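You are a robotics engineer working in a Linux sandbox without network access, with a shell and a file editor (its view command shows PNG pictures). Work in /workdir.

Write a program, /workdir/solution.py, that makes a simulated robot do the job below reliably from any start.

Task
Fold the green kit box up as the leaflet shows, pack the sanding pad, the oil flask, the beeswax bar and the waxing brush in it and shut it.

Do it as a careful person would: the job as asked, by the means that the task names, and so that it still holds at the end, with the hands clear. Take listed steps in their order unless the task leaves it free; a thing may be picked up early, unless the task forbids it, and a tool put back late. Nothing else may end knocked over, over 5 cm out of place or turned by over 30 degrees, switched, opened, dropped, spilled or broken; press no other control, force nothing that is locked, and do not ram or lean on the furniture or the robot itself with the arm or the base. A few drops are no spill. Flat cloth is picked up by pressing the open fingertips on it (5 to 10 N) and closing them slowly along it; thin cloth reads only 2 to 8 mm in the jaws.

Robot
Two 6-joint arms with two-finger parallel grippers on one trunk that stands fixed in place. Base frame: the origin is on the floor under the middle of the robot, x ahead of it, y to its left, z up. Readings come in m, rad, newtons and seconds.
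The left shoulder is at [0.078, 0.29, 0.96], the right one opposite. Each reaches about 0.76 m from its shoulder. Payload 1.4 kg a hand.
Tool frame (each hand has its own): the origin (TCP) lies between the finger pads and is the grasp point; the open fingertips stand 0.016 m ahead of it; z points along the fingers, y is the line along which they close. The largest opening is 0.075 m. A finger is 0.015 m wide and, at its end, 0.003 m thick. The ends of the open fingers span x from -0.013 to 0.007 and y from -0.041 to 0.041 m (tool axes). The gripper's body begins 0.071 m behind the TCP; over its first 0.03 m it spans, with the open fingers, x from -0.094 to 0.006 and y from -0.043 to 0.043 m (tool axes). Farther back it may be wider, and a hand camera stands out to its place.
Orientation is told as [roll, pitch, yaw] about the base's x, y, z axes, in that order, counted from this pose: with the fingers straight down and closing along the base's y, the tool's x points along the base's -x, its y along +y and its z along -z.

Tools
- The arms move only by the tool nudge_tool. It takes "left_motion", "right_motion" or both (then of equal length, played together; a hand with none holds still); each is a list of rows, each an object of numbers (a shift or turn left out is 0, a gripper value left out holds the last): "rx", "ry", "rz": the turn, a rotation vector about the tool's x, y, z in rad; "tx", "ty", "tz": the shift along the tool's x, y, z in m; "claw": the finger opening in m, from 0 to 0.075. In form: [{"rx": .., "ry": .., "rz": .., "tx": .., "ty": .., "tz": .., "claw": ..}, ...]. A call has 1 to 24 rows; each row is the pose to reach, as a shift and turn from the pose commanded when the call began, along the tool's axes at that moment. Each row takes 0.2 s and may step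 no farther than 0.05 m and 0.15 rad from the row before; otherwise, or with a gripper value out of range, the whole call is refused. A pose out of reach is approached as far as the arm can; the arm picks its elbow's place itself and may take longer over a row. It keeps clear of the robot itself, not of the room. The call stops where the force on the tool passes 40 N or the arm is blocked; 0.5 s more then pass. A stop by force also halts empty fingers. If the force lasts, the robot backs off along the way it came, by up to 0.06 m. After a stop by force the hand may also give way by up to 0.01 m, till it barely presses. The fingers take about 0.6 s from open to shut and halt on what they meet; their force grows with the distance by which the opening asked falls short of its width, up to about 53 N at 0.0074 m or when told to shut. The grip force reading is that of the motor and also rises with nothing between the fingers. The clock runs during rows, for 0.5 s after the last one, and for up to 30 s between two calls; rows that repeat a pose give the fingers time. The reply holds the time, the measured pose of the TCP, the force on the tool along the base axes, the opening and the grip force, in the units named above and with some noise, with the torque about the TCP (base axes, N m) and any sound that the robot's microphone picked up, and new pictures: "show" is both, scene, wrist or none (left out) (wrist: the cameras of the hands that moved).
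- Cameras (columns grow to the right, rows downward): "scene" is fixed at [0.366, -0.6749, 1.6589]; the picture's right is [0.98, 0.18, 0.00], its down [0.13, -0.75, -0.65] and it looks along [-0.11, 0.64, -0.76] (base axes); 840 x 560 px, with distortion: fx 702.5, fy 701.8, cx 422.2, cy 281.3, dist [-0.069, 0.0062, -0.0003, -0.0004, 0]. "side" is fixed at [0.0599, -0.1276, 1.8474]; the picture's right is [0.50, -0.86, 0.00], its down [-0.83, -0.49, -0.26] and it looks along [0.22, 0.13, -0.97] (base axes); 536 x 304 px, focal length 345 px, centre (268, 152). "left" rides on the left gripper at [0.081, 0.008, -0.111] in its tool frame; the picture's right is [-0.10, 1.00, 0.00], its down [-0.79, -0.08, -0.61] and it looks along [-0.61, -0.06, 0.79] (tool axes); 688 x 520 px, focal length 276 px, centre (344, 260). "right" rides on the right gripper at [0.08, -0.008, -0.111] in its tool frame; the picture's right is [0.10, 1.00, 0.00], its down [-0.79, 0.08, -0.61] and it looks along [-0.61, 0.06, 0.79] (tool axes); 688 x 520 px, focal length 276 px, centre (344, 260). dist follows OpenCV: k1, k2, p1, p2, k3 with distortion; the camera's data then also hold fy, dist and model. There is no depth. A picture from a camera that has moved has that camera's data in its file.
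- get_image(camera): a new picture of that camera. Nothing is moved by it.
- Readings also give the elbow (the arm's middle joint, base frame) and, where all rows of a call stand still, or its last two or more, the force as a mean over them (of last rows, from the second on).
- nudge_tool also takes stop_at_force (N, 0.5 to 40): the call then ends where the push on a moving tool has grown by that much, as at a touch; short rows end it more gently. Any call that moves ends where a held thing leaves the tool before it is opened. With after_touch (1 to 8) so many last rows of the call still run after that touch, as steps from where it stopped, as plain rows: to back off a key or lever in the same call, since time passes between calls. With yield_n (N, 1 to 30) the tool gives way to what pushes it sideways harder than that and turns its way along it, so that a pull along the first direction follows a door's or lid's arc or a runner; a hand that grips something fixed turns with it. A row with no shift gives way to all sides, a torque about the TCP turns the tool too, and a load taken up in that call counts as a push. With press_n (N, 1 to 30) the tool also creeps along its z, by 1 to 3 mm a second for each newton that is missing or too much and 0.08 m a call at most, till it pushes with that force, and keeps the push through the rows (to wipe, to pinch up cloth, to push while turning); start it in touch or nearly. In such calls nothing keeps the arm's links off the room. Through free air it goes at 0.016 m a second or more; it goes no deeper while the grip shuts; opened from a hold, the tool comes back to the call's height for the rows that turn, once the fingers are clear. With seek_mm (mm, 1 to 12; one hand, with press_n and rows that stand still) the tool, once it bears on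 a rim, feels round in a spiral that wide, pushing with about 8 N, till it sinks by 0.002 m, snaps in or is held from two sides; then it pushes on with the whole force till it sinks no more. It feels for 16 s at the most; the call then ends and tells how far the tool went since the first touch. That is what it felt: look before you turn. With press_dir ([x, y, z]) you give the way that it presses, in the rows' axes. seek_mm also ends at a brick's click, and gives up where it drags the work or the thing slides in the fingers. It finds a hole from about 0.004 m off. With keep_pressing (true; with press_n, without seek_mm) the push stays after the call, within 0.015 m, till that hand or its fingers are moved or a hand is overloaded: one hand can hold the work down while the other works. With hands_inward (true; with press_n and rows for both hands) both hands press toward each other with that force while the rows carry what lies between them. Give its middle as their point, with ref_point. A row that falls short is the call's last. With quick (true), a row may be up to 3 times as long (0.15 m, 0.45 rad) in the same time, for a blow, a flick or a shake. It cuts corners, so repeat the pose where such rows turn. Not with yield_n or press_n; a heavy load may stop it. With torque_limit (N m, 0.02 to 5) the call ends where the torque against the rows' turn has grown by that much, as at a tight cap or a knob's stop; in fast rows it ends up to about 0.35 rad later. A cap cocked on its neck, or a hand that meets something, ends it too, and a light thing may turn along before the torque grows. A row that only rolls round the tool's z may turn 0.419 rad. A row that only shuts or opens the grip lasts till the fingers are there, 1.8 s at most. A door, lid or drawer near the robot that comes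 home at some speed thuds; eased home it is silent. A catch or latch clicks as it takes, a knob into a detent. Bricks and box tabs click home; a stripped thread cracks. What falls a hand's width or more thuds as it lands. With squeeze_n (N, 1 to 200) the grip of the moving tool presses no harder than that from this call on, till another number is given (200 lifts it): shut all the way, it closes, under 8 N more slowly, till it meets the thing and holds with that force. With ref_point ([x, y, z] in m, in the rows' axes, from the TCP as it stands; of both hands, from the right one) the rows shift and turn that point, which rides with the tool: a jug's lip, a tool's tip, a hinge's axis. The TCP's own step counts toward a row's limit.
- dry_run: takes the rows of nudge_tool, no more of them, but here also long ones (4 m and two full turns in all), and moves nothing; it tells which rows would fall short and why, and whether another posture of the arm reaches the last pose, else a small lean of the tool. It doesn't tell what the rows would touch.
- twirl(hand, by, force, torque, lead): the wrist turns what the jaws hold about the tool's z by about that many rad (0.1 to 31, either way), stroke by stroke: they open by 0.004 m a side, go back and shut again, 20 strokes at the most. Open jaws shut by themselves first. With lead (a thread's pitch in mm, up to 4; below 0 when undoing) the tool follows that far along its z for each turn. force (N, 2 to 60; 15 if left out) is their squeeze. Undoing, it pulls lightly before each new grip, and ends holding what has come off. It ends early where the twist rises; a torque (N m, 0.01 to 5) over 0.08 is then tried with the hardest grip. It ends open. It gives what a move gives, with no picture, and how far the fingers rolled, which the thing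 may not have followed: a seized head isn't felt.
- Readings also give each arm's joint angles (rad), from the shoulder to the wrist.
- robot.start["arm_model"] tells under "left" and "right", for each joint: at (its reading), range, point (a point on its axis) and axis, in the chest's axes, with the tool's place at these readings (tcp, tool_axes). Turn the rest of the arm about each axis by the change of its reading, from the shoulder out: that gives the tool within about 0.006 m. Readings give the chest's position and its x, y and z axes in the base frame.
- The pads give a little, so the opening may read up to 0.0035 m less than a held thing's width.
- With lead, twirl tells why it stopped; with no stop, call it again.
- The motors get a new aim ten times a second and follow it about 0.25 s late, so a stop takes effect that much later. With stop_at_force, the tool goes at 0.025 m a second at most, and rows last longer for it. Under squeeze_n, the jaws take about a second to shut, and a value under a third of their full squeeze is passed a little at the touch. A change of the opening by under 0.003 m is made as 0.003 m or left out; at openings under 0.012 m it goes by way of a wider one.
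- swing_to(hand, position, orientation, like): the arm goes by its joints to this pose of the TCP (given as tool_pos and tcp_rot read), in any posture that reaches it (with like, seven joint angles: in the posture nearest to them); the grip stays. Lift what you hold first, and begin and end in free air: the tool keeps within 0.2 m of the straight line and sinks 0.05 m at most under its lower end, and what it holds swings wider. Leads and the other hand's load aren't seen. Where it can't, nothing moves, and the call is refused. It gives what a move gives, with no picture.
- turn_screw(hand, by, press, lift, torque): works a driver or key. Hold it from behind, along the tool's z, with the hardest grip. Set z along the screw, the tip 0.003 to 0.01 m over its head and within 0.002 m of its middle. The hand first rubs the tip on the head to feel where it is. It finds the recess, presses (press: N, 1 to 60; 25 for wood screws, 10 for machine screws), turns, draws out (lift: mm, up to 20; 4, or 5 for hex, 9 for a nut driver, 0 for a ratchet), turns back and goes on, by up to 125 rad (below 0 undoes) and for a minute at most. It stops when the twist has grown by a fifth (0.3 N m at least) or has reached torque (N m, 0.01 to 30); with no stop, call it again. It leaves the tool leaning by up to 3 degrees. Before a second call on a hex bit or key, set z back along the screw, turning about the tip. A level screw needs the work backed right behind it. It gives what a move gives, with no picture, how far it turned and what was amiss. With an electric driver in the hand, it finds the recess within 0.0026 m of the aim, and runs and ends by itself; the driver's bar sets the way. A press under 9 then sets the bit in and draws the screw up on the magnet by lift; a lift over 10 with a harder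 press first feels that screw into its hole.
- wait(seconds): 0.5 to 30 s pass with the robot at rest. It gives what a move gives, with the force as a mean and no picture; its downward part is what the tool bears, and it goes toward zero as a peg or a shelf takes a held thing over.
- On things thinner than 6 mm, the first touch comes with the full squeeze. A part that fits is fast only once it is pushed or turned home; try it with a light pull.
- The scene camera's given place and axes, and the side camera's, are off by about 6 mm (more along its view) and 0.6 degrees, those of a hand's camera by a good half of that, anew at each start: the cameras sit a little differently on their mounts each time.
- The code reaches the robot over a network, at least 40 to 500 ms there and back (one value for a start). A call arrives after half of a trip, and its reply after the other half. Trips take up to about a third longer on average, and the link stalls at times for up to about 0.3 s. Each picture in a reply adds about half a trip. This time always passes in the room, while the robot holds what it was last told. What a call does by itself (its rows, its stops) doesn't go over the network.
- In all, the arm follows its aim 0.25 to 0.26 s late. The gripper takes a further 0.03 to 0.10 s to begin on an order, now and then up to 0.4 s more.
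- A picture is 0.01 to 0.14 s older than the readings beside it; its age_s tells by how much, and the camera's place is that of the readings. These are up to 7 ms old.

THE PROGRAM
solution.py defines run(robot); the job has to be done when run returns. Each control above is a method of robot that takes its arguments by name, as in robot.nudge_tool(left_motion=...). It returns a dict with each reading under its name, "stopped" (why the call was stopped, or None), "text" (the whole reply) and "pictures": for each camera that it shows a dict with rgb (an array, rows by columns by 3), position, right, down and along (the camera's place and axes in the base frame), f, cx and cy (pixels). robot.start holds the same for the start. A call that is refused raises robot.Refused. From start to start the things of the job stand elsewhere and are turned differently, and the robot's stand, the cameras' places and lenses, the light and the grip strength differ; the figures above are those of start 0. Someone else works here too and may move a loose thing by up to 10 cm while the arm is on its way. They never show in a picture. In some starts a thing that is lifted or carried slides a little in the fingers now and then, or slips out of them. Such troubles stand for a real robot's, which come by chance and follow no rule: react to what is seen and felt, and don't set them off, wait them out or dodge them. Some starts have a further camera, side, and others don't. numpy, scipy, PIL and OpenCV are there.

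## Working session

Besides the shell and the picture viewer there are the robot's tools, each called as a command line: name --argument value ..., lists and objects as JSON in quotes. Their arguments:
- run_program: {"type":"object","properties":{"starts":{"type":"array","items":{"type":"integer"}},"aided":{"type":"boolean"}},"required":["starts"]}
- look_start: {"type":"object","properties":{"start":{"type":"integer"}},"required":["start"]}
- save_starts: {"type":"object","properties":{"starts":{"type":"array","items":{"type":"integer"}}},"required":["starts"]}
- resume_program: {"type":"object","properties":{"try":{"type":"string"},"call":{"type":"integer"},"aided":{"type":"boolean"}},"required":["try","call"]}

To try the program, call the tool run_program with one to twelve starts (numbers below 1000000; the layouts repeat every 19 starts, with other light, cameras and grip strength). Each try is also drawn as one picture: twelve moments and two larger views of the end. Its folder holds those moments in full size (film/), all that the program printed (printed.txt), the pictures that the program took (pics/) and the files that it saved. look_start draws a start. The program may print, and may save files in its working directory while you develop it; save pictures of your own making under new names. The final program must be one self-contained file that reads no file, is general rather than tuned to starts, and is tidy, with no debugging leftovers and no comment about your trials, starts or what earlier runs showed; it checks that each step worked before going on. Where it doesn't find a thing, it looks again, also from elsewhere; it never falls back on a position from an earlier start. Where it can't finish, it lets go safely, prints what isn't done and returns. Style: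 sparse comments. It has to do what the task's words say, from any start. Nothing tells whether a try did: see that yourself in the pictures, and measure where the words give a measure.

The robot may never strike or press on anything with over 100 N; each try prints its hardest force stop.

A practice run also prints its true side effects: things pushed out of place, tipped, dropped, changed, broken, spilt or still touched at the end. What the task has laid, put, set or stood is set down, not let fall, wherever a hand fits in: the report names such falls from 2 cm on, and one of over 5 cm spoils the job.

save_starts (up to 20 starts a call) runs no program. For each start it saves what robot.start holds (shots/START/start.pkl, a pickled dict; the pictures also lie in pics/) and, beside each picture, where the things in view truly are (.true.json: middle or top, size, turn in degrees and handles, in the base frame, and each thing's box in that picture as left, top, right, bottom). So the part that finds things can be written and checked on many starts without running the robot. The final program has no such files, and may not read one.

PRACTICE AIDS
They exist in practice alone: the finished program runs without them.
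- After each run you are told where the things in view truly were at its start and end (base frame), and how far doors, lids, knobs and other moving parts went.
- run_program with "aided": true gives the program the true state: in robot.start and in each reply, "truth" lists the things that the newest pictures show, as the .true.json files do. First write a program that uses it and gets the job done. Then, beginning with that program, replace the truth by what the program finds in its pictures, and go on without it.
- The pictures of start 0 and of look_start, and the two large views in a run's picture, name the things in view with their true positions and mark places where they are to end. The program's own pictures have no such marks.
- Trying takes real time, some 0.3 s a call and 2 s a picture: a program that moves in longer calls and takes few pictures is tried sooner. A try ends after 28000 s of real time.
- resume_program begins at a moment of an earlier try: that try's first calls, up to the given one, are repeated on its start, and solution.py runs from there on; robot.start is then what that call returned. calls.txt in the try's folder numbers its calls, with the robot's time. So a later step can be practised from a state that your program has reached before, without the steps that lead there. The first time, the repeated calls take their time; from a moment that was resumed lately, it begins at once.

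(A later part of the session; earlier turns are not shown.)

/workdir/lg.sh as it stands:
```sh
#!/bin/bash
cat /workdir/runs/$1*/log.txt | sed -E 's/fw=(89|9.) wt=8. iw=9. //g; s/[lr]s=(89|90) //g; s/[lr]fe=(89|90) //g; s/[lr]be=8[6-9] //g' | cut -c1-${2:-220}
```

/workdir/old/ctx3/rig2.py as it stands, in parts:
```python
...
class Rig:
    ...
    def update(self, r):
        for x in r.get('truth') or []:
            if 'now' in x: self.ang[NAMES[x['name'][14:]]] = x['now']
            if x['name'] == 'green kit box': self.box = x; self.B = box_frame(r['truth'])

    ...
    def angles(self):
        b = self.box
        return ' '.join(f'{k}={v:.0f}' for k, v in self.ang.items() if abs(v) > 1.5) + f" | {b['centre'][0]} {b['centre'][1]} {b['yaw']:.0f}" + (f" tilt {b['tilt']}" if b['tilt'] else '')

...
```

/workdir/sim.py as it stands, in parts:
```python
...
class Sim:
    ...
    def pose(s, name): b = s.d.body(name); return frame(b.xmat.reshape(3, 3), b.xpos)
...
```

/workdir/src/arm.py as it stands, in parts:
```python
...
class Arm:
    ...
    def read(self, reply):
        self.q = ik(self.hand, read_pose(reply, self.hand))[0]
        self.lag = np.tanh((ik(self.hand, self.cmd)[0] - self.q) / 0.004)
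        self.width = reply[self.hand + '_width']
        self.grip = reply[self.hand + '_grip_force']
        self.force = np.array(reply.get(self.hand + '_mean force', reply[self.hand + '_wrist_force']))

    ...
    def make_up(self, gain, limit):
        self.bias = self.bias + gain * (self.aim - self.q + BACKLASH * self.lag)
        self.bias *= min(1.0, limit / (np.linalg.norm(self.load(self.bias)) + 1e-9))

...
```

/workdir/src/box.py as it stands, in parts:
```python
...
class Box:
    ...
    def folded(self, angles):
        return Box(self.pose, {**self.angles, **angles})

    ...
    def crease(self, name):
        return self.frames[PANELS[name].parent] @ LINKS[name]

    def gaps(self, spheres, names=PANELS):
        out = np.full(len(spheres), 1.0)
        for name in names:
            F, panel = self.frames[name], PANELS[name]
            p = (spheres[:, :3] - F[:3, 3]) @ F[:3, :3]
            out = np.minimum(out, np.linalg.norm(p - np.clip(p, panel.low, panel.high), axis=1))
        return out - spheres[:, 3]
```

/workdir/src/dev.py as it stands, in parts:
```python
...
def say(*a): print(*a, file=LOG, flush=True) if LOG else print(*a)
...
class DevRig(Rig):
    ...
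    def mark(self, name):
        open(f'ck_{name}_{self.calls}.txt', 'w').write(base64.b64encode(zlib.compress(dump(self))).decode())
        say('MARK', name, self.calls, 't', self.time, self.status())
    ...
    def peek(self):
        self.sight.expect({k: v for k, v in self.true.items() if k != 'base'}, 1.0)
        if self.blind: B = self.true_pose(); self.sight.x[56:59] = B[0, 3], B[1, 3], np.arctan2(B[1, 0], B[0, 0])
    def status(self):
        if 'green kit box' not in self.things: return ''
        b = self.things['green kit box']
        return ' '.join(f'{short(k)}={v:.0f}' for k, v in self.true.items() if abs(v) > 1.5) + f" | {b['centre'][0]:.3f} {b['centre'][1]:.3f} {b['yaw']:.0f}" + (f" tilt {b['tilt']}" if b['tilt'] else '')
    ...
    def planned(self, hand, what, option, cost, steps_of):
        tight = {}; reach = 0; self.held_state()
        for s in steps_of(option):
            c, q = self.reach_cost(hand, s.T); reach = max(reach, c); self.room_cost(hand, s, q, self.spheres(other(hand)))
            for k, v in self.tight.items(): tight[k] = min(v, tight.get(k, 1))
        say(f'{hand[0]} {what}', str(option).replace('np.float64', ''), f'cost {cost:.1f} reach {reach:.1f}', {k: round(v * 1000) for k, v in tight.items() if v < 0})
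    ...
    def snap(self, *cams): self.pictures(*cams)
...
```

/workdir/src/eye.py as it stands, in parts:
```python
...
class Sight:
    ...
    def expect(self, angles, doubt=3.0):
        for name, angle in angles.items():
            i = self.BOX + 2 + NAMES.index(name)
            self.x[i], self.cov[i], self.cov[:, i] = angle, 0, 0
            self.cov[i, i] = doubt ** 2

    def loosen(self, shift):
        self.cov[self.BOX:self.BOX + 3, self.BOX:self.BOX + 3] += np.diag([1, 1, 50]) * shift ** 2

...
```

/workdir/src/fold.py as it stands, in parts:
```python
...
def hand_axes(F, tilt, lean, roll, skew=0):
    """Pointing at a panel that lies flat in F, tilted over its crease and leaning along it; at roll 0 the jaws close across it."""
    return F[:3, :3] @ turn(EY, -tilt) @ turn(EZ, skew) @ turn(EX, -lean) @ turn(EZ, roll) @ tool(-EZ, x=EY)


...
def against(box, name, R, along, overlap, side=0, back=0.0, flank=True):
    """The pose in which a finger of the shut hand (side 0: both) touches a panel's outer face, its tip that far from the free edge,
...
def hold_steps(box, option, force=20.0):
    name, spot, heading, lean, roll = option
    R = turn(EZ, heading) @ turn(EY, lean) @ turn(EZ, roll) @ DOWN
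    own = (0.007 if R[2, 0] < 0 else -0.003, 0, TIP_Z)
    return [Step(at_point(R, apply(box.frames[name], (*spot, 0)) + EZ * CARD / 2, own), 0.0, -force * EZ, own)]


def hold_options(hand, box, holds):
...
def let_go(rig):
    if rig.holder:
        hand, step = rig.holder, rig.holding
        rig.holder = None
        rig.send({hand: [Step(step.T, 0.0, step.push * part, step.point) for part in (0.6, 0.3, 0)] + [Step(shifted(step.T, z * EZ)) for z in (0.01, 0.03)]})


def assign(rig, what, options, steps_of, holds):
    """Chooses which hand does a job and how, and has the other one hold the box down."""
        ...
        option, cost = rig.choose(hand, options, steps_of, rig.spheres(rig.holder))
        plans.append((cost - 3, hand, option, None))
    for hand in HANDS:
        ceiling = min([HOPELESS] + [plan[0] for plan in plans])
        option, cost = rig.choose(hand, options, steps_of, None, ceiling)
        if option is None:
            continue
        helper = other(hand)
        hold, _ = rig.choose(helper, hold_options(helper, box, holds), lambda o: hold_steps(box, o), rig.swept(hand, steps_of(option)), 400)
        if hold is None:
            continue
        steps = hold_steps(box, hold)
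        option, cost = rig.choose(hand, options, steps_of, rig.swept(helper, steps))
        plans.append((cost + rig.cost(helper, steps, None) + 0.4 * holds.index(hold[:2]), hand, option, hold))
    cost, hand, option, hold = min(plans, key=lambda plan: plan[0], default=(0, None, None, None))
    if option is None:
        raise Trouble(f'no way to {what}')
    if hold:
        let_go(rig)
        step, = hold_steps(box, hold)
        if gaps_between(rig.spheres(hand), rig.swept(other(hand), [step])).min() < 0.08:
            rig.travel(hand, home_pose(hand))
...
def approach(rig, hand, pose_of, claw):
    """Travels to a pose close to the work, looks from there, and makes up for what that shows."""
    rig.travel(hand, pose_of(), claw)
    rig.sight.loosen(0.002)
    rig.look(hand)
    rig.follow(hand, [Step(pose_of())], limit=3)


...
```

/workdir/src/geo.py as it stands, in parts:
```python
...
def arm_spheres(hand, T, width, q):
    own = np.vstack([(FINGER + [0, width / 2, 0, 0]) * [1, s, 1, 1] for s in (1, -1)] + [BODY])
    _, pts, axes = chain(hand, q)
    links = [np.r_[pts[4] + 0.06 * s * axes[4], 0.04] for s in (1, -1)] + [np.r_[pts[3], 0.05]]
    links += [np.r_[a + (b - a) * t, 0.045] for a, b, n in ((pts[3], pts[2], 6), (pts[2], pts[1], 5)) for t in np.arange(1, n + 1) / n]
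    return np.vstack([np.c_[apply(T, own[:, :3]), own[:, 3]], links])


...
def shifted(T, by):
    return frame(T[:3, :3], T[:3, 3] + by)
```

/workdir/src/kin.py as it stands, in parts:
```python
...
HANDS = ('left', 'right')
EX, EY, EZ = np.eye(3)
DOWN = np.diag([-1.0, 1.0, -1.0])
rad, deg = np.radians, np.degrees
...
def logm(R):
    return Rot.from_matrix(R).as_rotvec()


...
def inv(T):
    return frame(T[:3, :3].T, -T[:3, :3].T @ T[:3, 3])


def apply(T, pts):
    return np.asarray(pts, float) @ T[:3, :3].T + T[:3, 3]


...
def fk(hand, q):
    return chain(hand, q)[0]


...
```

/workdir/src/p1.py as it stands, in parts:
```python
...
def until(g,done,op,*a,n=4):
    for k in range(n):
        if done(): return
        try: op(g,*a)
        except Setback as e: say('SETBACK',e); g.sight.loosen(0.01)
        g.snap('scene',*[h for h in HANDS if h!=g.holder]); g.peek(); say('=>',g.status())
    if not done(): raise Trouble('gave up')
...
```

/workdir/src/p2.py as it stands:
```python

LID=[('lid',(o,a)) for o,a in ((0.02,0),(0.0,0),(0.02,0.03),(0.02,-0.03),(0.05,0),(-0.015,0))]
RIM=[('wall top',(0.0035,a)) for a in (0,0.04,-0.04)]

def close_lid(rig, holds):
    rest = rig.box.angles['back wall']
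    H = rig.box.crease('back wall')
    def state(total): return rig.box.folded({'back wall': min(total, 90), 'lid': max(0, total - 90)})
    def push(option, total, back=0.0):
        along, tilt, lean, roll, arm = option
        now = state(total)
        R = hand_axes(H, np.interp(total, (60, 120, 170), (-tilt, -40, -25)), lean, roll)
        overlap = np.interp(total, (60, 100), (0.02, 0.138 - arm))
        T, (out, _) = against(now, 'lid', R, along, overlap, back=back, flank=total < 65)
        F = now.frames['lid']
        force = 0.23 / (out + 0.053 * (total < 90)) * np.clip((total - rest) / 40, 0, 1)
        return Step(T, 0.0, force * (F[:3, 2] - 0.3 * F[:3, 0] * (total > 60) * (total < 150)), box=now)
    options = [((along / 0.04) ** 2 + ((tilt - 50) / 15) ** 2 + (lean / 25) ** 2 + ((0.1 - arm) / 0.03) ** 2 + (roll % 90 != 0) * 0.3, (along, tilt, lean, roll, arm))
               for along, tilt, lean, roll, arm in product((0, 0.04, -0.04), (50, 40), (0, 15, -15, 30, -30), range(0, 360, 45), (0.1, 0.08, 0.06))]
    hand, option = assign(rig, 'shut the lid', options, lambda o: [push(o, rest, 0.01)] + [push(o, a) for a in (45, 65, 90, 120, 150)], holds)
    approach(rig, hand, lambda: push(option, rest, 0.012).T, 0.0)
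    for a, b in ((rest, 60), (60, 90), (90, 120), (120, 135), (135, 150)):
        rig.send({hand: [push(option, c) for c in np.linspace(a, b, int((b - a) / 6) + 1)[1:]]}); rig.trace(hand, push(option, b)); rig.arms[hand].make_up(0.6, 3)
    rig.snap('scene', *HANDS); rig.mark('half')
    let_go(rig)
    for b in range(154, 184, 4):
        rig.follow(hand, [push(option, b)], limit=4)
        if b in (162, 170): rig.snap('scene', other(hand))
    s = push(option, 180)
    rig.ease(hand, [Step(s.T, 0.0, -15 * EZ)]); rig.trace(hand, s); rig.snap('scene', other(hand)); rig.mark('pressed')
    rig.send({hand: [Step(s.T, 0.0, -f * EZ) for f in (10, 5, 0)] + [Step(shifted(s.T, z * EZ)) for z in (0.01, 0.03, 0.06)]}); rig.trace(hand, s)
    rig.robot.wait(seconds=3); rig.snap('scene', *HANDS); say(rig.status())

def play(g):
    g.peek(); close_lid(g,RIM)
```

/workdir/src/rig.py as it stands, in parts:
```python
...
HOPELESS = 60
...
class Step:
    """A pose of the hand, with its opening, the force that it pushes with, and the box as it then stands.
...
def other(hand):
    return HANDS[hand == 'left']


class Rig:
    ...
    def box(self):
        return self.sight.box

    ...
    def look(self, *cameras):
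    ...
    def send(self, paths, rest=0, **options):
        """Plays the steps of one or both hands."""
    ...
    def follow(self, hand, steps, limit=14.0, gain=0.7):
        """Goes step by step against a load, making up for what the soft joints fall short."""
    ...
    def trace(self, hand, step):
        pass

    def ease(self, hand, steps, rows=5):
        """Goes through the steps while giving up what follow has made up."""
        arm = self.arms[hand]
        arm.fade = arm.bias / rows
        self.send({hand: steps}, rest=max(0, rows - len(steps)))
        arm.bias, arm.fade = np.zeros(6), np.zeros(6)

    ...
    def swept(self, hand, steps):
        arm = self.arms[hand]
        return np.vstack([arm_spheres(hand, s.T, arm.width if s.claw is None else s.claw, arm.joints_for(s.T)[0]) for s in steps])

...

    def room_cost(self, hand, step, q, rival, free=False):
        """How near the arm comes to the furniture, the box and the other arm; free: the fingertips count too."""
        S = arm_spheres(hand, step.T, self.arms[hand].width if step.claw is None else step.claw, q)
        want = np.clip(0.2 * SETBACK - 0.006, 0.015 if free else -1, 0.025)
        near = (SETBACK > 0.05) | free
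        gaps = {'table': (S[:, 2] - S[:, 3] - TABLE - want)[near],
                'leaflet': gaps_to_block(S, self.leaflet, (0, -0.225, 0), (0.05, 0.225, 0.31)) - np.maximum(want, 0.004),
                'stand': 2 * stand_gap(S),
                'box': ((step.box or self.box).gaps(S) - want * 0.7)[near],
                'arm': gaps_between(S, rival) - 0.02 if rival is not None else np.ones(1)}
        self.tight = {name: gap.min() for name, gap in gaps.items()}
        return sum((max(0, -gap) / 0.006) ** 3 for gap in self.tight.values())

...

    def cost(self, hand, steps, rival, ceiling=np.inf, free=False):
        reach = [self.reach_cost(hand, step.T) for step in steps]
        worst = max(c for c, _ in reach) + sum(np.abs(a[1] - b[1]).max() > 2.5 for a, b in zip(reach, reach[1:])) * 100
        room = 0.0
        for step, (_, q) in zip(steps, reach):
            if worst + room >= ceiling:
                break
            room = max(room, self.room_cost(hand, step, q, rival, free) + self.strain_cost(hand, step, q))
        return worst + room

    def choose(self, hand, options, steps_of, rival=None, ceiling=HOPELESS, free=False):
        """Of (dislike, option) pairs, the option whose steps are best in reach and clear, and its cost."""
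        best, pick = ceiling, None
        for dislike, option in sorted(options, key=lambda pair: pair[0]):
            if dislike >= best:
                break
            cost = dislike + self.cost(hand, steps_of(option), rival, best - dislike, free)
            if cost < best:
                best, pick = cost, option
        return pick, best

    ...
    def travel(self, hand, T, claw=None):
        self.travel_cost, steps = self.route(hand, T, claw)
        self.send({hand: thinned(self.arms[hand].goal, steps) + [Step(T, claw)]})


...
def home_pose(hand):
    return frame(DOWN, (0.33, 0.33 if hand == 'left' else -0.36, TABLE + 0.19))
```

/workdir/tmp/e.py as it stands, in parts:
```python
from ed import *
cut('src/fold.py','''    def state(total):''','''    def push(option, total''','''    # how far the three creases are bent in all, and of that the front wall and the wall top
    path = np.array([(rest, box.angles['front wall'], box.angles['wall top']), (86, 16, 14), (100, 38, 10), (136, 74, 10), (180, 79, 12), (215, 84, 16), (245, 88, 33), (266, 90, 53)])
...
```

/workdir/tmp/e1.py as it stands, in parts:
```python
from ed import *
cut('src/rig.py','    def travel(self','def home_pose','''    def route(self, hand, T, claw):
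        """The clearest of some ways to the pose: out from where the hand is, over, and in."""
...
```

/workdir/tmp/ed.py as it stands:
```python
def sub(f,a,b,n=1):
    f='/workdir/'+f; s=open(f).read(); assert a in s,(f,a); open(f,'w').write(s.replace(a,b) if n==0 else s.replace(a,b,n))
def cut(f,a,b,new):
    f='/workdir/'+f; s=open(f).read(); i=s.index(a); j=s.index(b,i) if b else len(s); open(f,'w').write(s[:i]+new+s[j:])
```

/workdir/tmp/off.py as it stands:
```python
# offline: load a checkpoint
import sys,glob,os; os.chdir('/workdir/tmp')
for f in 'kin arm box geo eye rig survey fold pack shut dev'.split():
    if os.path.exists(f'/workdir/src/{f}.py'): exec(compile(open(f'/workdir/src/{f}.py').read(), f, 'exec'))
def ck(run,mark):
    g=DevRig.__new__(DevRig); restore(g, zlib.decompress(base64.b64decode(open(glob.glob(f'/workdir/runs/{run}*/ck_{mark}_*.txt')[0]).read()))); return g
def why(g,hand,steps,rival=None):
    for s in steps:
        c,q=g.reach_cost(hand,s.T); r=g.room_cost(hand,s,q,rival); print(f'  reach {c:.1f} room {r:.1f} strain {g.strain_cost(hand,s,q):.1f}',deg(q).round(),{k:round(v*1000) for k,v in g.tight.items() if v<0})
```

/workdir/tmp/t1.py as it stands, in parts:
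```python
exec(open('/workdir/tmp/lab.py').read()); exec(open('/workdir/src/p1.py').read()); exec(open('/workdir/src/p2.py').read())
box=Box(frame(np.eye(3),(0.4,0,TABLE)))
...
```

View /workdir/runs/037_start15/film.png

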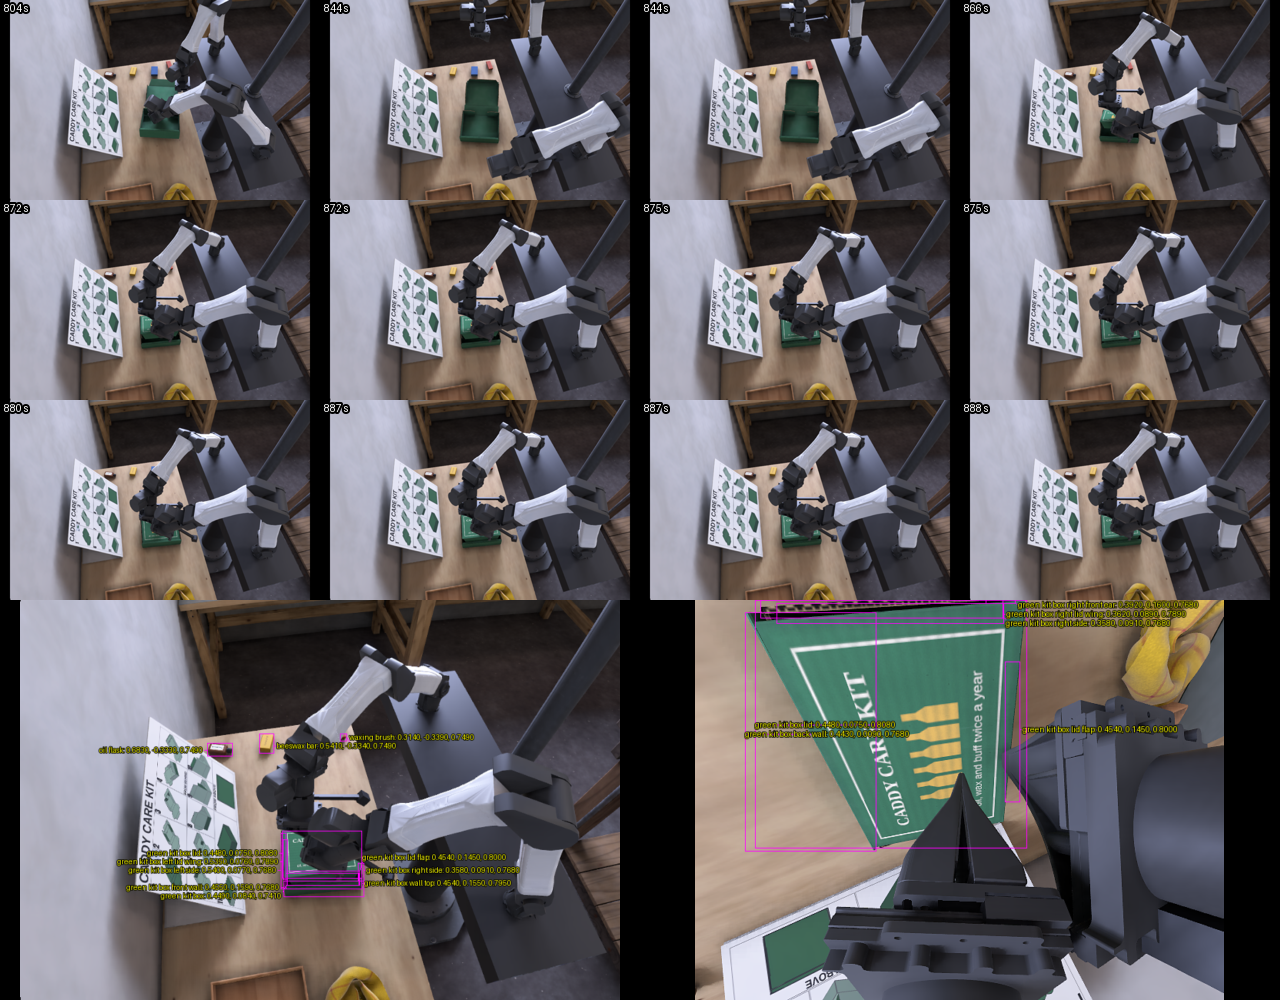

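```bash
cd /workdir/tmp && python3 - <<'E'
from ed import *
sub('src/rig.py',"""    def room_cost(self, hand, step, q, rival, free=False):""","""    def room_cost(self, hand, step, q, rival, free=False, boxes=()):""")
sub('src/rig.py',"""'box': ((step.box or self.box).gaps(S) - want * 0.7)[near],""","""'box': (np.min([box.gaps(S) for box in boxes or [step.box or self.box]], axis=0) - want * 0.7)[near],""")
sub('src/rig.py',"def cost(self, hand, steps, rival, ceiling=np.inf, free=False):","def cost(self, hand, steps, rival, ceiling=np.inf, free=False, boxes=()):")
sub('src/rig.py',"self.room_cost(hand, step, q, rival, free) + self.strain_cost","self.room_cost(hand, step, q, rival, free, boxes) + self.strain_cost")
sub('src/rig.py',"ceiling=HOPELESS, free=False):","ceiling=HOPELESS, free=False, boxes=()):")
sub('src/rig.py',"rival, best - dislike, free)","rival, best - dislike, free, boxes)")
sub('src/fold.py',"""        hold, _ = rig.choose(helper, hold_options(helper, box, holds), lambda o: hold_steps(box, o), rig.swept(hand, steps_of(option)), 400)
""","""        boxes = [step.box for step in steps_of(option)[::-2]]
        hold, _ = rig.choose(helper, hold_options(helper, box, holds), lambda o: hold_steps(box, o), rig.swept(hand, steps_of(option)), 400, boxes=boxes)
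""")
sub('src/fold.py',"rig.cost(helper, steps, None) + 0.4","rig.cost(helper, steps, None, boxes=boxes) + 0.4")
sub('src/fold.py',"[Step(shifted(step.T, z * EZ)) for z in (0.01, 0.03)]})","[Step(shifted(step.T, z * (EZ - step.T[:3, 2]) / 2)) for z in (0.012, 0.03)]})")
open('/workdir/src/p2.py','w').write('''
LID=[('lid',(o,a)) for o,a in ((0.02,0),(0.0,0),(0.02,0.03),(0.02,-0.03),(0.05,0),(-0.015,0))]
RIM=[('wall top',(0.0035,a)) for a in (0,0.04,-0.04,0.07,-0.07)]
LID_MOMENT = 0.23

def shut_lid(rig, holds):
    rest = rig.box.angles['back wall']
    def state(total, flap=None):
        wall = min(total, np.interp(total, (120, 155), (90, 87)))
        return rig.box.folded({'back wall': wall, 'lid': total - wall, 'flap': flap or rig.box.angles['flap']})
    def push(option, total, back=0.0, extra=np.zeros(3)):
        along, tilt, lean, roll, arm = option
        now = state(total)
        R = hand_axes(rig.box.crease('back wall'), np.interp(total, (60, 120, 170), (-tilt, -40, -32)), lean, roll)
        T, (out, _) = against(now, 'lid', R, along, np.interp(total, (60, 100), (0.02, 0.138 - arm)), back=back, flank=total < 65)
        F = now.frames['lid']
        force = LID_MOMENT / (out + 0.053 * (total < 90)) * np.clip((total - rest) / 60, 0, 1)
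        return Step(T, 0.0, force * (F[:3, 2] - F[:3, 0] * np.interp(total, (60, 90, 145, 180), (0, 0.5, 0.5, 0))) + extra, box=now)
    options = [((along / 0.04) ** 2 + ((tilt - 50) / 15) ** 2 + (lean / 25) ** 2 + ((0.085 - arm) / 0.03) ** 2 + (roll % 90 != 0) * 0.3, (along, tilt, lean, roll, arm))
               for along, tilt, lean, roll, arm in product((0, 0.03, -0.03), (50, 40), (0, 15, -15, 30, -30), range(0, 360, 45), (0.085, 0.065))]
    hand, option = assign(rig, 'shut the lid', options, lambda o: [push(o, rest, 0.01)] + [push(o, a) for a in (45, 65, 90, 120, 140)], holds)
    helper = other(hand)
    approach(rig, hand, lambda: push(option, rest, 0.012).T, 0.0)
    for a, b in ((rest, 55), (55, 80), (80, 100), (100, 120), (120, 132), (132, 140)):
        rig.send({hand: [push(option, c) for c in np.linspace(a, b, int((b - a) / 6) + 1)[1:]]}); rig.trace(hand, push(option, b)); rig.arms[hand].make_up(0.6, 3)
    rig.sight.expect({name: state(140).angles[name] for name in ('back wall', 'lid')}, 4)
    rig.snap('scene', *HANDS); rig.mark('half')
    let_go(rig)
    kept = rig.box.angles['flap']

    def tuck(option, total, flap, back=0.0):
        along, tilt, lean, roll = option
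        now = state(total, flap)
        T, (out, _) = against(now, 'flap', hand_axes(rig.box.crease('front wall'), -tilt, lean, roll), along, 0.014, back=back, flank=False)
        return Step(T, 0.0, now.frames['flap'][:3, 2] * 0.2 / 0.03 * np.clip((flap - kept) / (100 - kept), 0, 1), box=now)
    options = [((along / 0.025) ** 2 + ((tilt - 35) / 20) ** 2 + (lean / 30) ** 2 + (roll % 90 != 0) * 0.3, (along, tilt, lean, roll))
               for along, tilt, lean, roll in product((0, 0.02, -0.02), (45, 35, 25, 15, 5), (0, 15, -15, 30, -30, 42, -42), range(0, 360, 45))]
    grip, cost = rig.choose(helper, options, lambda o: [tuck(o, 153, kept, 0.012), tuck(o, 160, 100)], rig.swept(hand, [push(option, a) for a in (153, 165)]))
    rig.planned(helper, 'tuck', grip, cost, lambda o: [tuck(o, 153, kept, 0.012), tuck(o, 160, 100)])
    way = rig.box.crease('front wall')[:3, 0]
    rig.travel(helper, shifted(tuck(grip, 153, kept, 0.012).T, 0.04 * way), 0.0)
    rig.follow(hand, [push(option, a) for a in (146, 151, 153, 153)], limit=3)
    rig.sight.expect({name: state(153).angles[name] for name in ('back wall', 'lid')}, 3)
    rig.sight.loosen(0.004); rig.look(helper); rig.snap('scene', hand)
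    total = rig.box.angles['back wall'] + rig.box.angles['lid']
    rig.follow(helper, [tuck(grip, total, kept, b) for b in (0.012, 0.004, 0.0)], limit=3)
    rig.mark('ready')
    for t, flap in zip((total, total, 154, 155, 157, 159, 161, 163), (kept + 12, 75, 85, 94, 101, 101, 100, 99)):
        share = np.clip((flap - kept) / (100 - kept), 0, 1)
        steps = {helper: [tuck(grip, t, flap)], hand: [push(option, t, extra=share * (2 * way - 3 * EZ))]}
        rig.send(steps); rig.trace(helper, steps[helper][0]); rig.trace(hand, steps[hand][0]); rig.arms[helper].make_up(0.6, 5)
    rig.snap('scene', *HANDS)
    last = steps[helper][0]
    rig.ease(helper, [Step(shifted(last.T, d * (way + 0.5 * EZ))) for d in (0, 0.005, 0.015, 0.03, 0.05)]); rig.trace(helper, last)
    for b in (168, 174, 180):
        rig.follow(hand, [push(option, b, extra=-3 * EZ)], limit=4)
    s = push(option, 181)
    rig.ease(hand, [Step(s.T, 0.0, -12 * EZ)]); rig.trace(hand, s); rig.snap('scene', other(hand)); rig.mark('pressed')
    rig.send({hand: [Step(s.T, 0.0, -f * EZ) for f in (8, 4, 0)] + [Step(shifted(s.T, z * EZ)) for z in (0.01, 0.03, 0.06)]}); rig.trace(hand, s)
    rig.peek()
    for h in HANDS: rig.travel(h, home_pose(h))
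    rig.snap('scene'); say(rig.status())
    rig.robot.wait(seconds=20); rig.snap('scene', *HANDS); say(rig.status())

def play(g):
    g.verbose=False
    until(g,lambda: g.box.angles['flap']>40, fold_over,'flap',102,[0,0.02,-0.02],LID,n=2)
    g.verbose=True
    g.travel('right',home_pose('right'))
    s=g.holding; let_go(g); g.sight.tipped=False; g.true['back wall']=19; g.travel('left',home_pose('left')); g.snap('scene'); g.peek(); g.mark('folded')
    shut_lid(g,RIM)
''')
E
cat > t.py <<'E'
exec(open('/workdir/tmp/off.py').read()); exec(open('/workdir/src/p1.py').read()); exec(open('/workdir/src/p2.py').read())
g=ck('036','folded'); dry(g); g.true['flap']=53; g.peek(); g.verbose=False
shut_lid(g,RIM)
E
cat >> off.py <<'E'
class Ideal:
    """a robot that goes exactly where it's told"""
    class Refused(Exception): pass
    def __init__(s,g): s.g=g; s.w={h:g.arms[h].width for h in HANDS}; s.calls=0; s.rows=0
    def reply(s):
        r=dict(stopped=None,text='',time=0)
        for h,a in s.g.arms.items():
            T=fk(h,a.aim); r.update({h+'_tool_pos':T[:3,3],h+'_tcp_rot':Rot.from_matrix(T[:3,:3]@DOWN.T).as_euler('xyz'),h+'_width':s.w[h],h+'_grip_force':0,h+'_wrist_force':np.zeros(3)})
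        return r
    def nudge_tool(s,**k):
        s.calls+=1
        for h in HANDS:
            for w in k.get(h+'_motion') or []: s.w[h]=w.get('claw',s.w[h]); s.rows+=1
        return s.reply()
    def wait(s,**k): return s.reply()
def dry(g):
    g.robot=Ideal(g); g.look=lambda *c:1.0; g.snap=lambda *c:None; g.mark=lambda n:None; g.sounds=[]; g.record=[]
E
time python3 t.py; cd ..; ./res.sh 035_start15 wings p1 p2
```

```text
   holder left tip err [0.9 1.1 0.5] load [  0.6  -0.2 -20.2] F [0. 0. 0.]
r shut the lid ((0, 50, 0, 180, 0.085), ('wall top', (0.0035, 0), 118, 38, 225)) cost 0.0 reach 0.0 {}
l tuck (0, 35, 0, 90) cost 0.0 reach 0.0 {}
fw=90 wt=84 iw=95 bw=18 fl=53 ls=89 lw=91 lfe=90 lbe=87 rs=89 rw=91 rfe=90 rbe=87 | 0.446 0.065 166
fw=90 wt=84 iw=95 bw=18 fl=53 ls=89 lw=91 lfe=90 lbe=87 rs=89 rw=91 rfe=90 rbe=87 | 0.446 0.065 166
/workdir/runs/035_start15/ck_wings_520.txt
real	0m4.581s
user	0m4.237s
sys	0m0.168s
```

resume_program --try "035_start15" --call 520 --aided true

```text
start 15: the program ran to its end; ended at 922 s after 76 calls; force stops 0; side effects: none; picture: runs/038_start15/film.png
truly, at the start (base frame, m): green kit box middle [0.437, 0.067, 0.741], turned 166.0 degrees; sanding pad middle [0.413, -0.312, 0.749], turned 79.0 degrees; green kit box inside top [0.437, 0.066, 0.743], turned 166.0 degrees; oil flask middle [0.683, -0.333, 0.749], turned 162.0 degrees; beeswax bar middle [0.541, -0.334, 0.749], turned 72.0 degrees; waxing brush middle [0.314, -0.339, 0.749], turned -85.0 degrees; green kit box right back ear middle [0.298, -0.001, 0.741], turned to 0.0 degrees (shut 90.0, open 0.0); green kit box right lid wing middle [0.285, -0.1, 0.741], turned to 0.0 degrees (shut 90.0, open 0.0); green kit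 box right side middle [0.322, 0.096, 0.741], turned to 0.0 degrees (shut 90.0, open 0.0); green kit box lid flap middle [0.368, -0.211, 0.741], turned to 0.0 degrees (shut 90.0, open 0.0); green kit box back wall middle [0.413, -0.031, 0.741], turned to -0.0 degrees (shut 90.0, open 0.0); green kit box lid middle [0.39, -0.123, 0.741], turned to -0.0 degrees (shut 90.0, open 0.0); green kit box right front ear middle [0.347, 0.193, 0.741], turned to -0.0 degrees (shut 90.0, open 0.0); green kit box left lid wing middle [0.493, -0.152, 0.741], turned to 0.0 degrees (shut 90.0, open 0.0); green kit box left back ear middle [0.527, -0.058, 0.741], turned to 0.0 degrees (shut 90.0, open 0.0); green kit box front wall middle [0.461, 0.165, 0.741], turned to -0.0 degrees (shut 90.0, open 0.0)
truly, at the end (base frame, m): green kit box middle [0.449, 0.096, 0.741], turned 174.0 degrees; sanding pad middle [0.413, -0.312, 0.749], turned 79.0 degrees; green kit box inside top [0.449, 0.095, 0.743], turned 174.0 degrees; oil flask middle [0.683, -0.333, 0.749], turned 162.0 degrees; beeswax bar middle [0.541, -0.334, 0.749], turned 72.0 degrees; waxing brush middle [0.314, -0.339, 0.749], turned -85.0 degrees; duster middle [0.427, 0.421, 0.759], its own corners [[0.402, 0.458, 0.741], [0.387, 0.369, 0.741], [0.458, 0.407, 0.741], [0.523, 0.457, 0.748]], 21% lying open; green kit box wall top middle [0.457, 0.167, 0.795], turned to 83.8 degrees (shut 90.0, open 0.0); green kit box front wall middle [0.457, 0.17, 0.768], turned to 89.5 degrees (shut 90.0, open 0.0); green kit box inner wall middle [0.456, 0.163, 0.769], turned to 95.4 degrees (shut 90.0, open 0.0); green kit box right side middle [0.358, 0.106, 0.768], turned to 89.1 degrees (shut 90.0, open 0.0); green kit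 box right lid wing middle [0.355, 0.032, 0.85], turned to 90.8 degrees (shut 90.0, open 0.0); green kit box lid flap middle [0.442, 0.035, 0.926], turned to 58.4 degrees (shut 90.0, open 0.0); green kit box right back ear middle [0.379, 0.032, 0.768], turned to 87.8 degrees (shut 90.0, open 0.0); green kit box lid middle [0.439, 0.002, 0.851], turned to 49.9 degrees (shut 90.0, open 0.0); green kit box left side middle [0.54, 0.086, 0.768], turned to 89.1 degrees (shut 90.0, open 0.0)
truly, parts that move: green kit box right back ear turns from 90 (shut) to 0 (open) degrees: 0 at the start, 0 to 90.1 on the way, 87.8 at the end; green kit box right lid wing turns from 90 (shut) to 0 (open) degrees: 0 at the start, 0 to 90.9 on the way, 90.8 at the end; green kit box right side turns from 90 (shut) to 0 (open) degrees: 0 at the start, 0 to 89.1 on the way, 89.1 at the end; green kit box lid flap turns from 90 (shut) to 0 (open) degrees: 0 at the start, 0 to 141 on the way, 58.4 at the end; green kit box back wall turns from 90 (shut) to 0 (open) degrees: -0 at the start, -0 to 90.5 on the way, 50.8 at the end; green kit box lid turns from 90 (shut) to 0 (open) degrees: -0 at the start, -0 to 86.8 on the way, 49.9 at the end; green kit box right front ear turns from 90 (shut) to 0 (open) degrees: -0 at the start, -0 to 90.9 on the way, 89.6 at the end; green kit box left lid wing turns from 90 (shut) to 0 (open) degrees: 0 at the start, 0 to 90.8 on the way, 90.7 at the end
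```

```bash
cd /workdir && ./lg.sh 038 | sed -E 's/[lr]w=9[01] //g'
```

```text
   holder left tip err [-6.   1.7 -3.7] load [  0.6   0.5 -20.7] F [-2.2  3.7 24.5]
r fold the flap ((0, -15, 0, 180), None) cost -2.6 reach 0.0 {}
  522 look right 0.94 [-3.   1.2 -1.1] bw=17 fl=18 | 0.443 0.062 166  TRUE bw=17 fl=18 | 0.445 0.061 166 tilt 17
=> bw=17 fl=62 | 0.445 0.061 166 tilt 17
MARK folded 544 t 837.9 bw=18 fl=62 | 0.446 0.065 166
   holder left tip err [-9.3  0.9 -4. ] load [  0.7   0.3 -18.7] F [-2.9  2.9 22.9]
r shut the lid ((0, 50, 0, 180, 0.085), ('wall top', (0.0035, 0), 138, 38, 225)) cost 0.0 reach 0.0 {}
  548 look right 0.74 [-0.8 -0.1 -0.2] bw=19 fl=62 | 0.445 0.065 166  TRUE bw=18 fl=62 rfe=91 | 0.446 0.065 166
   549 r  err [-5.6 -4.9 -2. ] load [0.8 0.2 2.9] w 0/-1 g 44 bw=18 fl=62 rfe=91 | 0.446 0.065 166
   550 r bw:55 err [-2.2  4.4  0.8] load [ 0.6 -1.7  5.2] w 0/0 g 44 bw=54 li=3 fl=62 rfe=91 | 0.446 0.065 166
   551 r bw:80 err [-5.2  1.8 -5.2] load [ 0.4 -1.7  4.8] w 0/0 g 44 bw=76 li=7 fl=62 rfe=91 | 0.446 0.065 166
   552 r bw:90 li:10 err [ -2.5  -2.1 -10.4] load [ 0.3 -0.3  3.9] w 0/0 g 44 bw=90 li=9 fl=62 rfe=91 | 0.446 0.065 166
   553 r bw:90 li:30 err [ -0.5  -8.3 -13. ] load [0.  0.5 3.2] w 0/0 g 44 bw=90 li=29 fl=62 lbe=90 rfe=91 | 0.446 0.065 166
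   554 r bw:89 li:43 err [ -0.5  -7.8 -12.6] load [-0.2  0.3  3.6] w 0/0 g 44 bw=90 li=43 fl=62 lbe=90 rfe=91 | 0.446 0.065 166
   555 r bw:88 li:52 err [ -0.9 -15.2  -4.5] load [ 0.7  4.9 -0.7] w 0/0 g 44 bw=90 li=43 fl=61 lbe=90 rfe=91 | 0.446 0.065 166
MARK half 558 t 858.7 bw=90 li=43 fl=61 lbe=90 rfe=91 | 0.446 0.065 166
l tuck (0, 35, 0, 90) cost 0.0 reach 0.0 {}
   561 r li:58 err [-1.9  5.1 -7.4] load [ 0.1 -0.5  2.4] w 0/0 g 43 bw=90 li=53 fl=49 lbe=90 rbe=90 | 0.448 0.083 172
   562 r li:64 err [-1.9  3.  -1.9] load [-0.1 -1.5  1.7] w 0/0 g 44 bw=90 li=54 fl=49 lbe=90 rbe=90 | 0.449 0.083 172
   563 r li:66 err [-2.5  2.6 -2.5] load [ 0.  -1.9  2.1] w 0/0 g 43 bw=90 li=56 fl=49 lbe=90 rbe=90 | 0.449 0.083 172
   564 r li:66 err [-1.7  0.9 -3.9] load [-0.1 -1.9  1.9] w 0/0 g 44 bw=90 li=57 fl=49 lbe=90 rbe=90 | 0.449 0.083 172
  565 look left 0.36 [0.3 0.1 0.2] bw=87 li=66 fl=62 | 0.445 0.065 166  TRUE bw=90 li=57 fl=49 lbe=90 rbe=90 | 0.449 0.083 172
   568 l  err [ -0.8  14.7 -12.8] load [-0.3 -3.   0.7] w 0/0 g 44 bw=89 li=57 fl=68 lbe=90 rbe=90 | 0.449 0.083 172
   569 l  err [ 0.1  9.  -7.9] load [-1.5 -3.5  2.7] w 0/0 g 44 bw=89 li=54 fl=82 lbe=90 rbe=90 | 0.449 0.083 172
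   570 l  err [ 0.1  8.1 -5.2] load [-1.1 -3.6  3.5] w 0/0 g 44 bw=89 li=52 fl=88 lbe=90 rbe=90 | 0.449 0.083 172
MARK ready 570 t 874.1 bw=89 li=52 fl=88 lbe=90 rbe=90 | 0.449 0.083 172
   571 l fl:74 err [ 0.9  1.6 -8.4] load [-2.2 -2.4  4.4] w 0/0 g 44 bw=90 li=52 fl=104 lbe=90 rbe=90 | 0.449 0.083 172
   571 r  err [-0.2 -4.9  0.3] load [ 0.5  1.4 -2.7] w 0/0 g 44 bw=90 li=52 fl=104 lbe=90 rbe=90 | 0.449 0.083 172
   572 l fl:75 err [ 0.8  0.8 -8.8] load [-1.9 -2.2  5.5] w 0/0 g 44 bw=90 li=52 fl=106 lbe=90 rbe=90 | 0.449 0.084 172
   572 r  err [-0.3 -4.4  0.1] load [ 0.5  1.4 -2.7] w 0/0 g 44 bw=90 li=52 fl=106 lbe=90 rbe=90 | 0.449 0.084 172
   573 l fl:85 err [ 1.  -3.3 -5.2] load [-2.2 -2.4  4.8] w 0/0 g 44 bw=90 li=52 fl=115 lbe=90 rbe=90 | 0.448 0.084 172
   573 r  err [-0.6 -4.8  1.3] load [ 0.5  1.9 -3.8] w 0/0 g 44 bw=90 li=52 fl=115 lbe=90 rbe=90 | 0.448 0.084 172
   574 l li:68 fl:94 err [-2.5 -8.6 -3.1] load [-1.7 -2.1  4.5] w 0/0 g 44 bw=90 li=52 fl=129 lbe=90 rbe=90 | 0.446 0.086 173
   574 r li:68 err [-3.1 -3.   1.9] load [ 0.7  1.7 -3.9] w 0/0 g 43 bw=90 li=52 fl=129 lbe=90 rbe=90 | 0.446 0.086 173
   575 l li:70 fl:101 err [ -3.9 -12.2  -1. ] load [-1.9 -0.8  5.6] w 0/0 g 44 bw=90 li=55 fl=141 lbe=90 rbe=90 | 0.444 0.088 174
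   575 r li:70 err [-4.9 -0.6  1.4] load [ 0.9  1.1 -3.5] w 0/0 g 44 bw=90 li=55 fl=141 lbe=90 rbe=90 | 0.444 0.088 174
   576 l li:72 fl:101 err [-4.9 -9.8 -1.5] load [-1.2 -1.1  4.4] w 0/0 g 43 bw=90 li=58 fl=140 lbe=90 rbe=90 | 0.444 0.089 174
   576 r li:72 err [-5.4  0.7  1.8] load [ 1.   0.9 -3.6] w 0/0 g 43 bw=90 li=58 fl=140 lbe=90 rbe=90 | 0.444 0.089 174
   577 l li:74 fl:100 err [-5.4 -9.7 -1.8] load [-0.7 -0.8  4. ] w 0/0 g 43 bw=90 li=60 fl=139 lbe=90 rbe=90 | 0.444 0.089 174
   577 r li:74 err [-5.6  1.3  1.6] load [ 0.8  0.5 -3.7] w 0/0 g 44 bw=90 li=60 fl=139 lbe=90 rbe=90 | 0.444 0.089 174
   578 l li:76 fl:99 err [-5.5 -8.1 -3.6] load [-0.2 -0.8  3.4] w 0/0 g 44 bw=90 li=64 fl=138 lbe=90 rbe=90 | 0.444 0.089 175
   578 r li:76 err [-6.1  2.3  1.1] load [ 1.1  0.5 -3.7] w 0/0 g 44 bw=90 li=64 fl=138 lbe=90 rbe=90 | 0.444 0.089 175
   582 l li:76 fl:99 err [-4.2 52.  20. ] load [ 0.6 -0.5  1.5] w 0/0 g 44 bw=90 li=71 fl=68 lbe=90 rbe=90 | 0.447 0.090 174
   583 r li:81 err [ -3.1  -3.6 -10.6] load [-0.2 -1.9 -0.8] w 0/0 g 44 bw=89 li=82 fl=61 lbe=90 rbe=90 | 0.446 0.088 174
   584 r li:87 err [-4.  -2.9 -4.5] load [ 0.1 -1.7 -0.5] w 0/0 g 44 bw=90 li=82 fl=56 lbe=90 rbe=90 | 0.446 0.088 174
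   585 r li:93 err [-4.1 -3.2  3.1] load [ 0.7 -0.  -2. ] w 0/0 g 44 bw=90 li=84 fl=48 lbe=90 rbe=90 | 0.446 0.088 174
   586 r li:94 err [-2.2 -5.6  0. ] load [  0.2   0.6 -11.8] w 0/0 g 44 bw=90 li=87 fl=24 lbe=90 rbe=90 | 0.447 0.088 174
MARK pressed 588 t 889.7 bw=90 li=87 fl=23 lbe=90 rbe=90 | 0.447 0.088 174
   589 r li:94 err [-2.5 -2.3 51.4] load [-0.  -1.1  2.6] w 0/0 g 43 bw=85 li=72 fl=57 | 0.448 0.096 173
bw=51 li=50 fl=58 | 0.449 0.096 174
bw=51 li=50 fl=58 | 0.449 0.096 174
END 596 921.0 bw=51 li=50 fl=58 | 0.449 0.096 174
```

```bash
cd /workdir && ls runs/038*/pics | grep png | tr '\n' ' '; cat sheet.py | head -20; python3 sheet.py 038 'pics/*' 4 0.5 "" 3 11 2>&1 | tail -2
```

```text
577_right.png 579_right.png 596_scene.png 597_right.png 601_scene.png 605_right.png 613_scene.png 614_left.png 615_right.png 622_left.png 623_scene.png 624_right.png 636_scene.png 637_left.png 638_right.png 644_scene.png 645_left.png 649_scene.png 651_scene.png 652_left.png 653_right.png import sys,glob,cv2,numpy as np
# usage: sheet.py run pattern cols scale [x0 y0 x1 y1] [from to]
run,pat,cols,sc=sys.argv[1],sys.argv[2],int(sys.argv[3]),float(sys.argv[4])
run=sorted(glob.glob(f'/workdir/runs/{run}*'))[0]
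fs=[]
for p in pat.split(','): fs+=sorted(glob.glob(f'{run}/{p}.png'))
a=list(map(int,sys.argv[5:]))
if len(a) in (2,6): fs=fs[a[-2]:a[-1]]
ims=[]
for f in fs:
    im=cv2.imread(f)
    if len(a)>=4: im=im[a[1]:a[3],a[0]:a[2]]
    im=cv2.resize(im,None,fx=sc,fy=sc,interpolation=cv2.INTER_AREA if sc<1 else cv2.INTER_CUBIC)
    im=(255*(im/255.)**0.8).astype('u1')
    cv2.putText(im,f.split('/')[-1][:-4],(3,14),0,0.5,(0,255,255),1)
    ims.append(im)
H=max(i.shape[0] for i in ims);W=max(i.shape[1] for i in ims)
ims=[cv2.copyMakeBorder(i,0,H-i.shape[0],0,W-i.shape[1],0) for i in ims]
while len(ims)%cols: ims.append(np.zeros_like(ims[0]))
cv2.imwrite('/workdir/tmp/a.png',np.vstack([np.hstack(ims[k:k+cols]) for k in range(0,len(ims),cols)]))
    a=list(map(int,sys.argv[5:]))
ValueError: invalid literal for int() with base 10: ''
```

```bash
cd /workdir && python3 sheet.py 038 'pics/*' 3 0.6 6 12
```

```text
6
```

View /workdir/tmp/a.png

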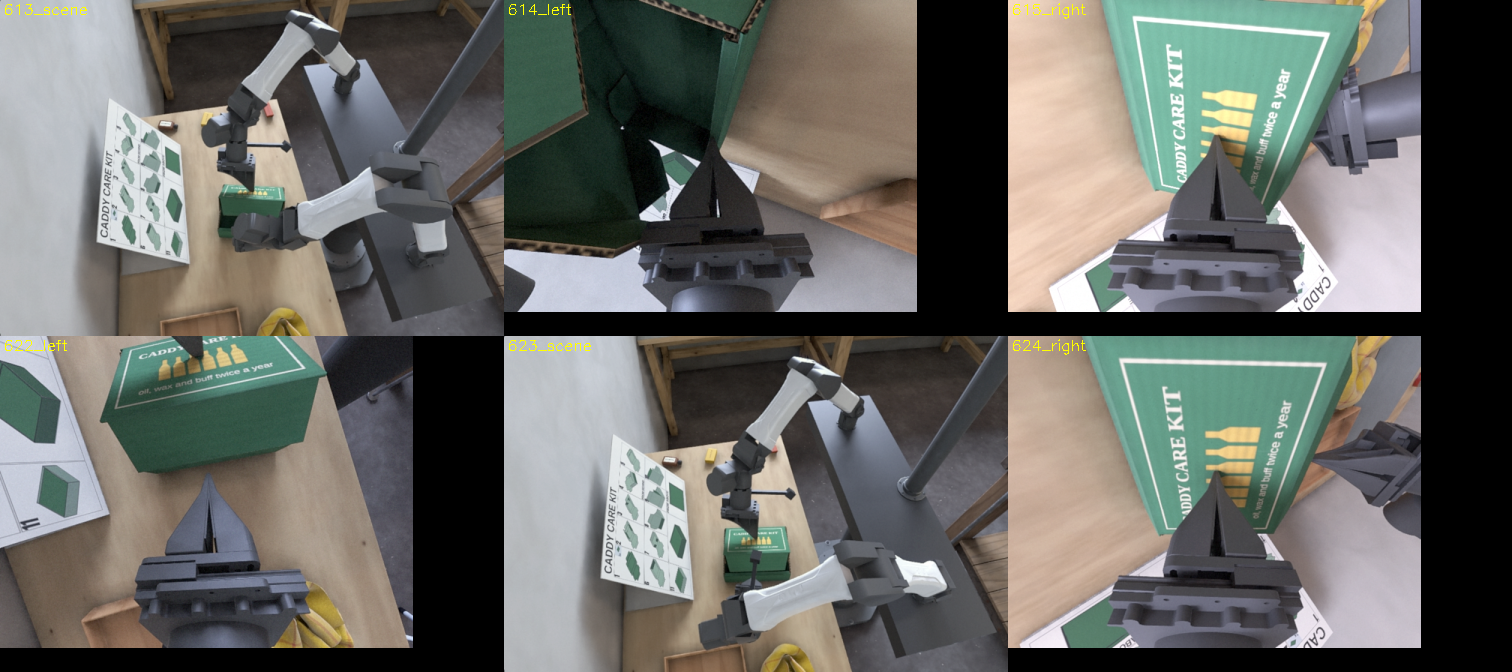

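```bash
cd /workdir/tmp && cat > t.py <<'E'
exec(open('/workdir/tmp/off.py').read())
g=ck('038','half'); a=g.arms['left']
for li in (30,37,43,50):
  b=g.box.folded({'back wall':90,'lid':li,'flap':62})
  for T in (a.pose,g.holding.T):
    S=arm_spheres('left',T,0,a.q); G=b.gaps(S,['flap','lid','left wing','right wing']); i=G.argmin(); print(li,round(G[i]*1000,1),apply(inv(T),S[i,:3])*1000,S[i,3])
b=g.box.folded({'back wall':90,'lid':43,'flap':62})
P=apply(inv(a.pose)@b.frames['flap'],[(0.0445,y,0) for y in np.arange(-.0715,.072,.0143)]); print(P*1000)
print(deg(logm(a.pose[:3,:3].T@g.holding.T[:3,:3])), a.force)
E
python3 t.py
```

```text
30 25.3 [ -8. -29. -86.] 0.019
30 24.8 [ -8. -29. -86.] 0.019
37 8.3 [ -8. -29. -86.] 0.019
37 8.5 [ -8. -29. -86.] 0.019
43 -1.1 [ -8. -29. -86.] 0.019
43 1.1 [ -8. -29. -86.] 0.019
50 4.4 [ -3.5 -10.5 -64. ] 0.0105
50 5.0 [ -3.5 -10.5 -64. ] 0.0105
[[ 22.6 -36.1 -87.2]
 [ 10.6 -38.4 -79.7]
 [ -1.4 -40.6 -72.2]
 [-13.3 -42.9 -64.8]
 [-25.3 -45.1 -57.3]
 [-37.3 -47.4 -49.8]
 [-49.3 -49.6 -42.3]
 [-61.3 -51.9 -34.9]
 [-73.2 -54.1 -27.4]
 [-85.2 -56.4 -19.9]
 [-97.2 -58.6 -12.4]]
[ 0.2 -1.3 -0.1] [-2.2  0.7 23. ]
```

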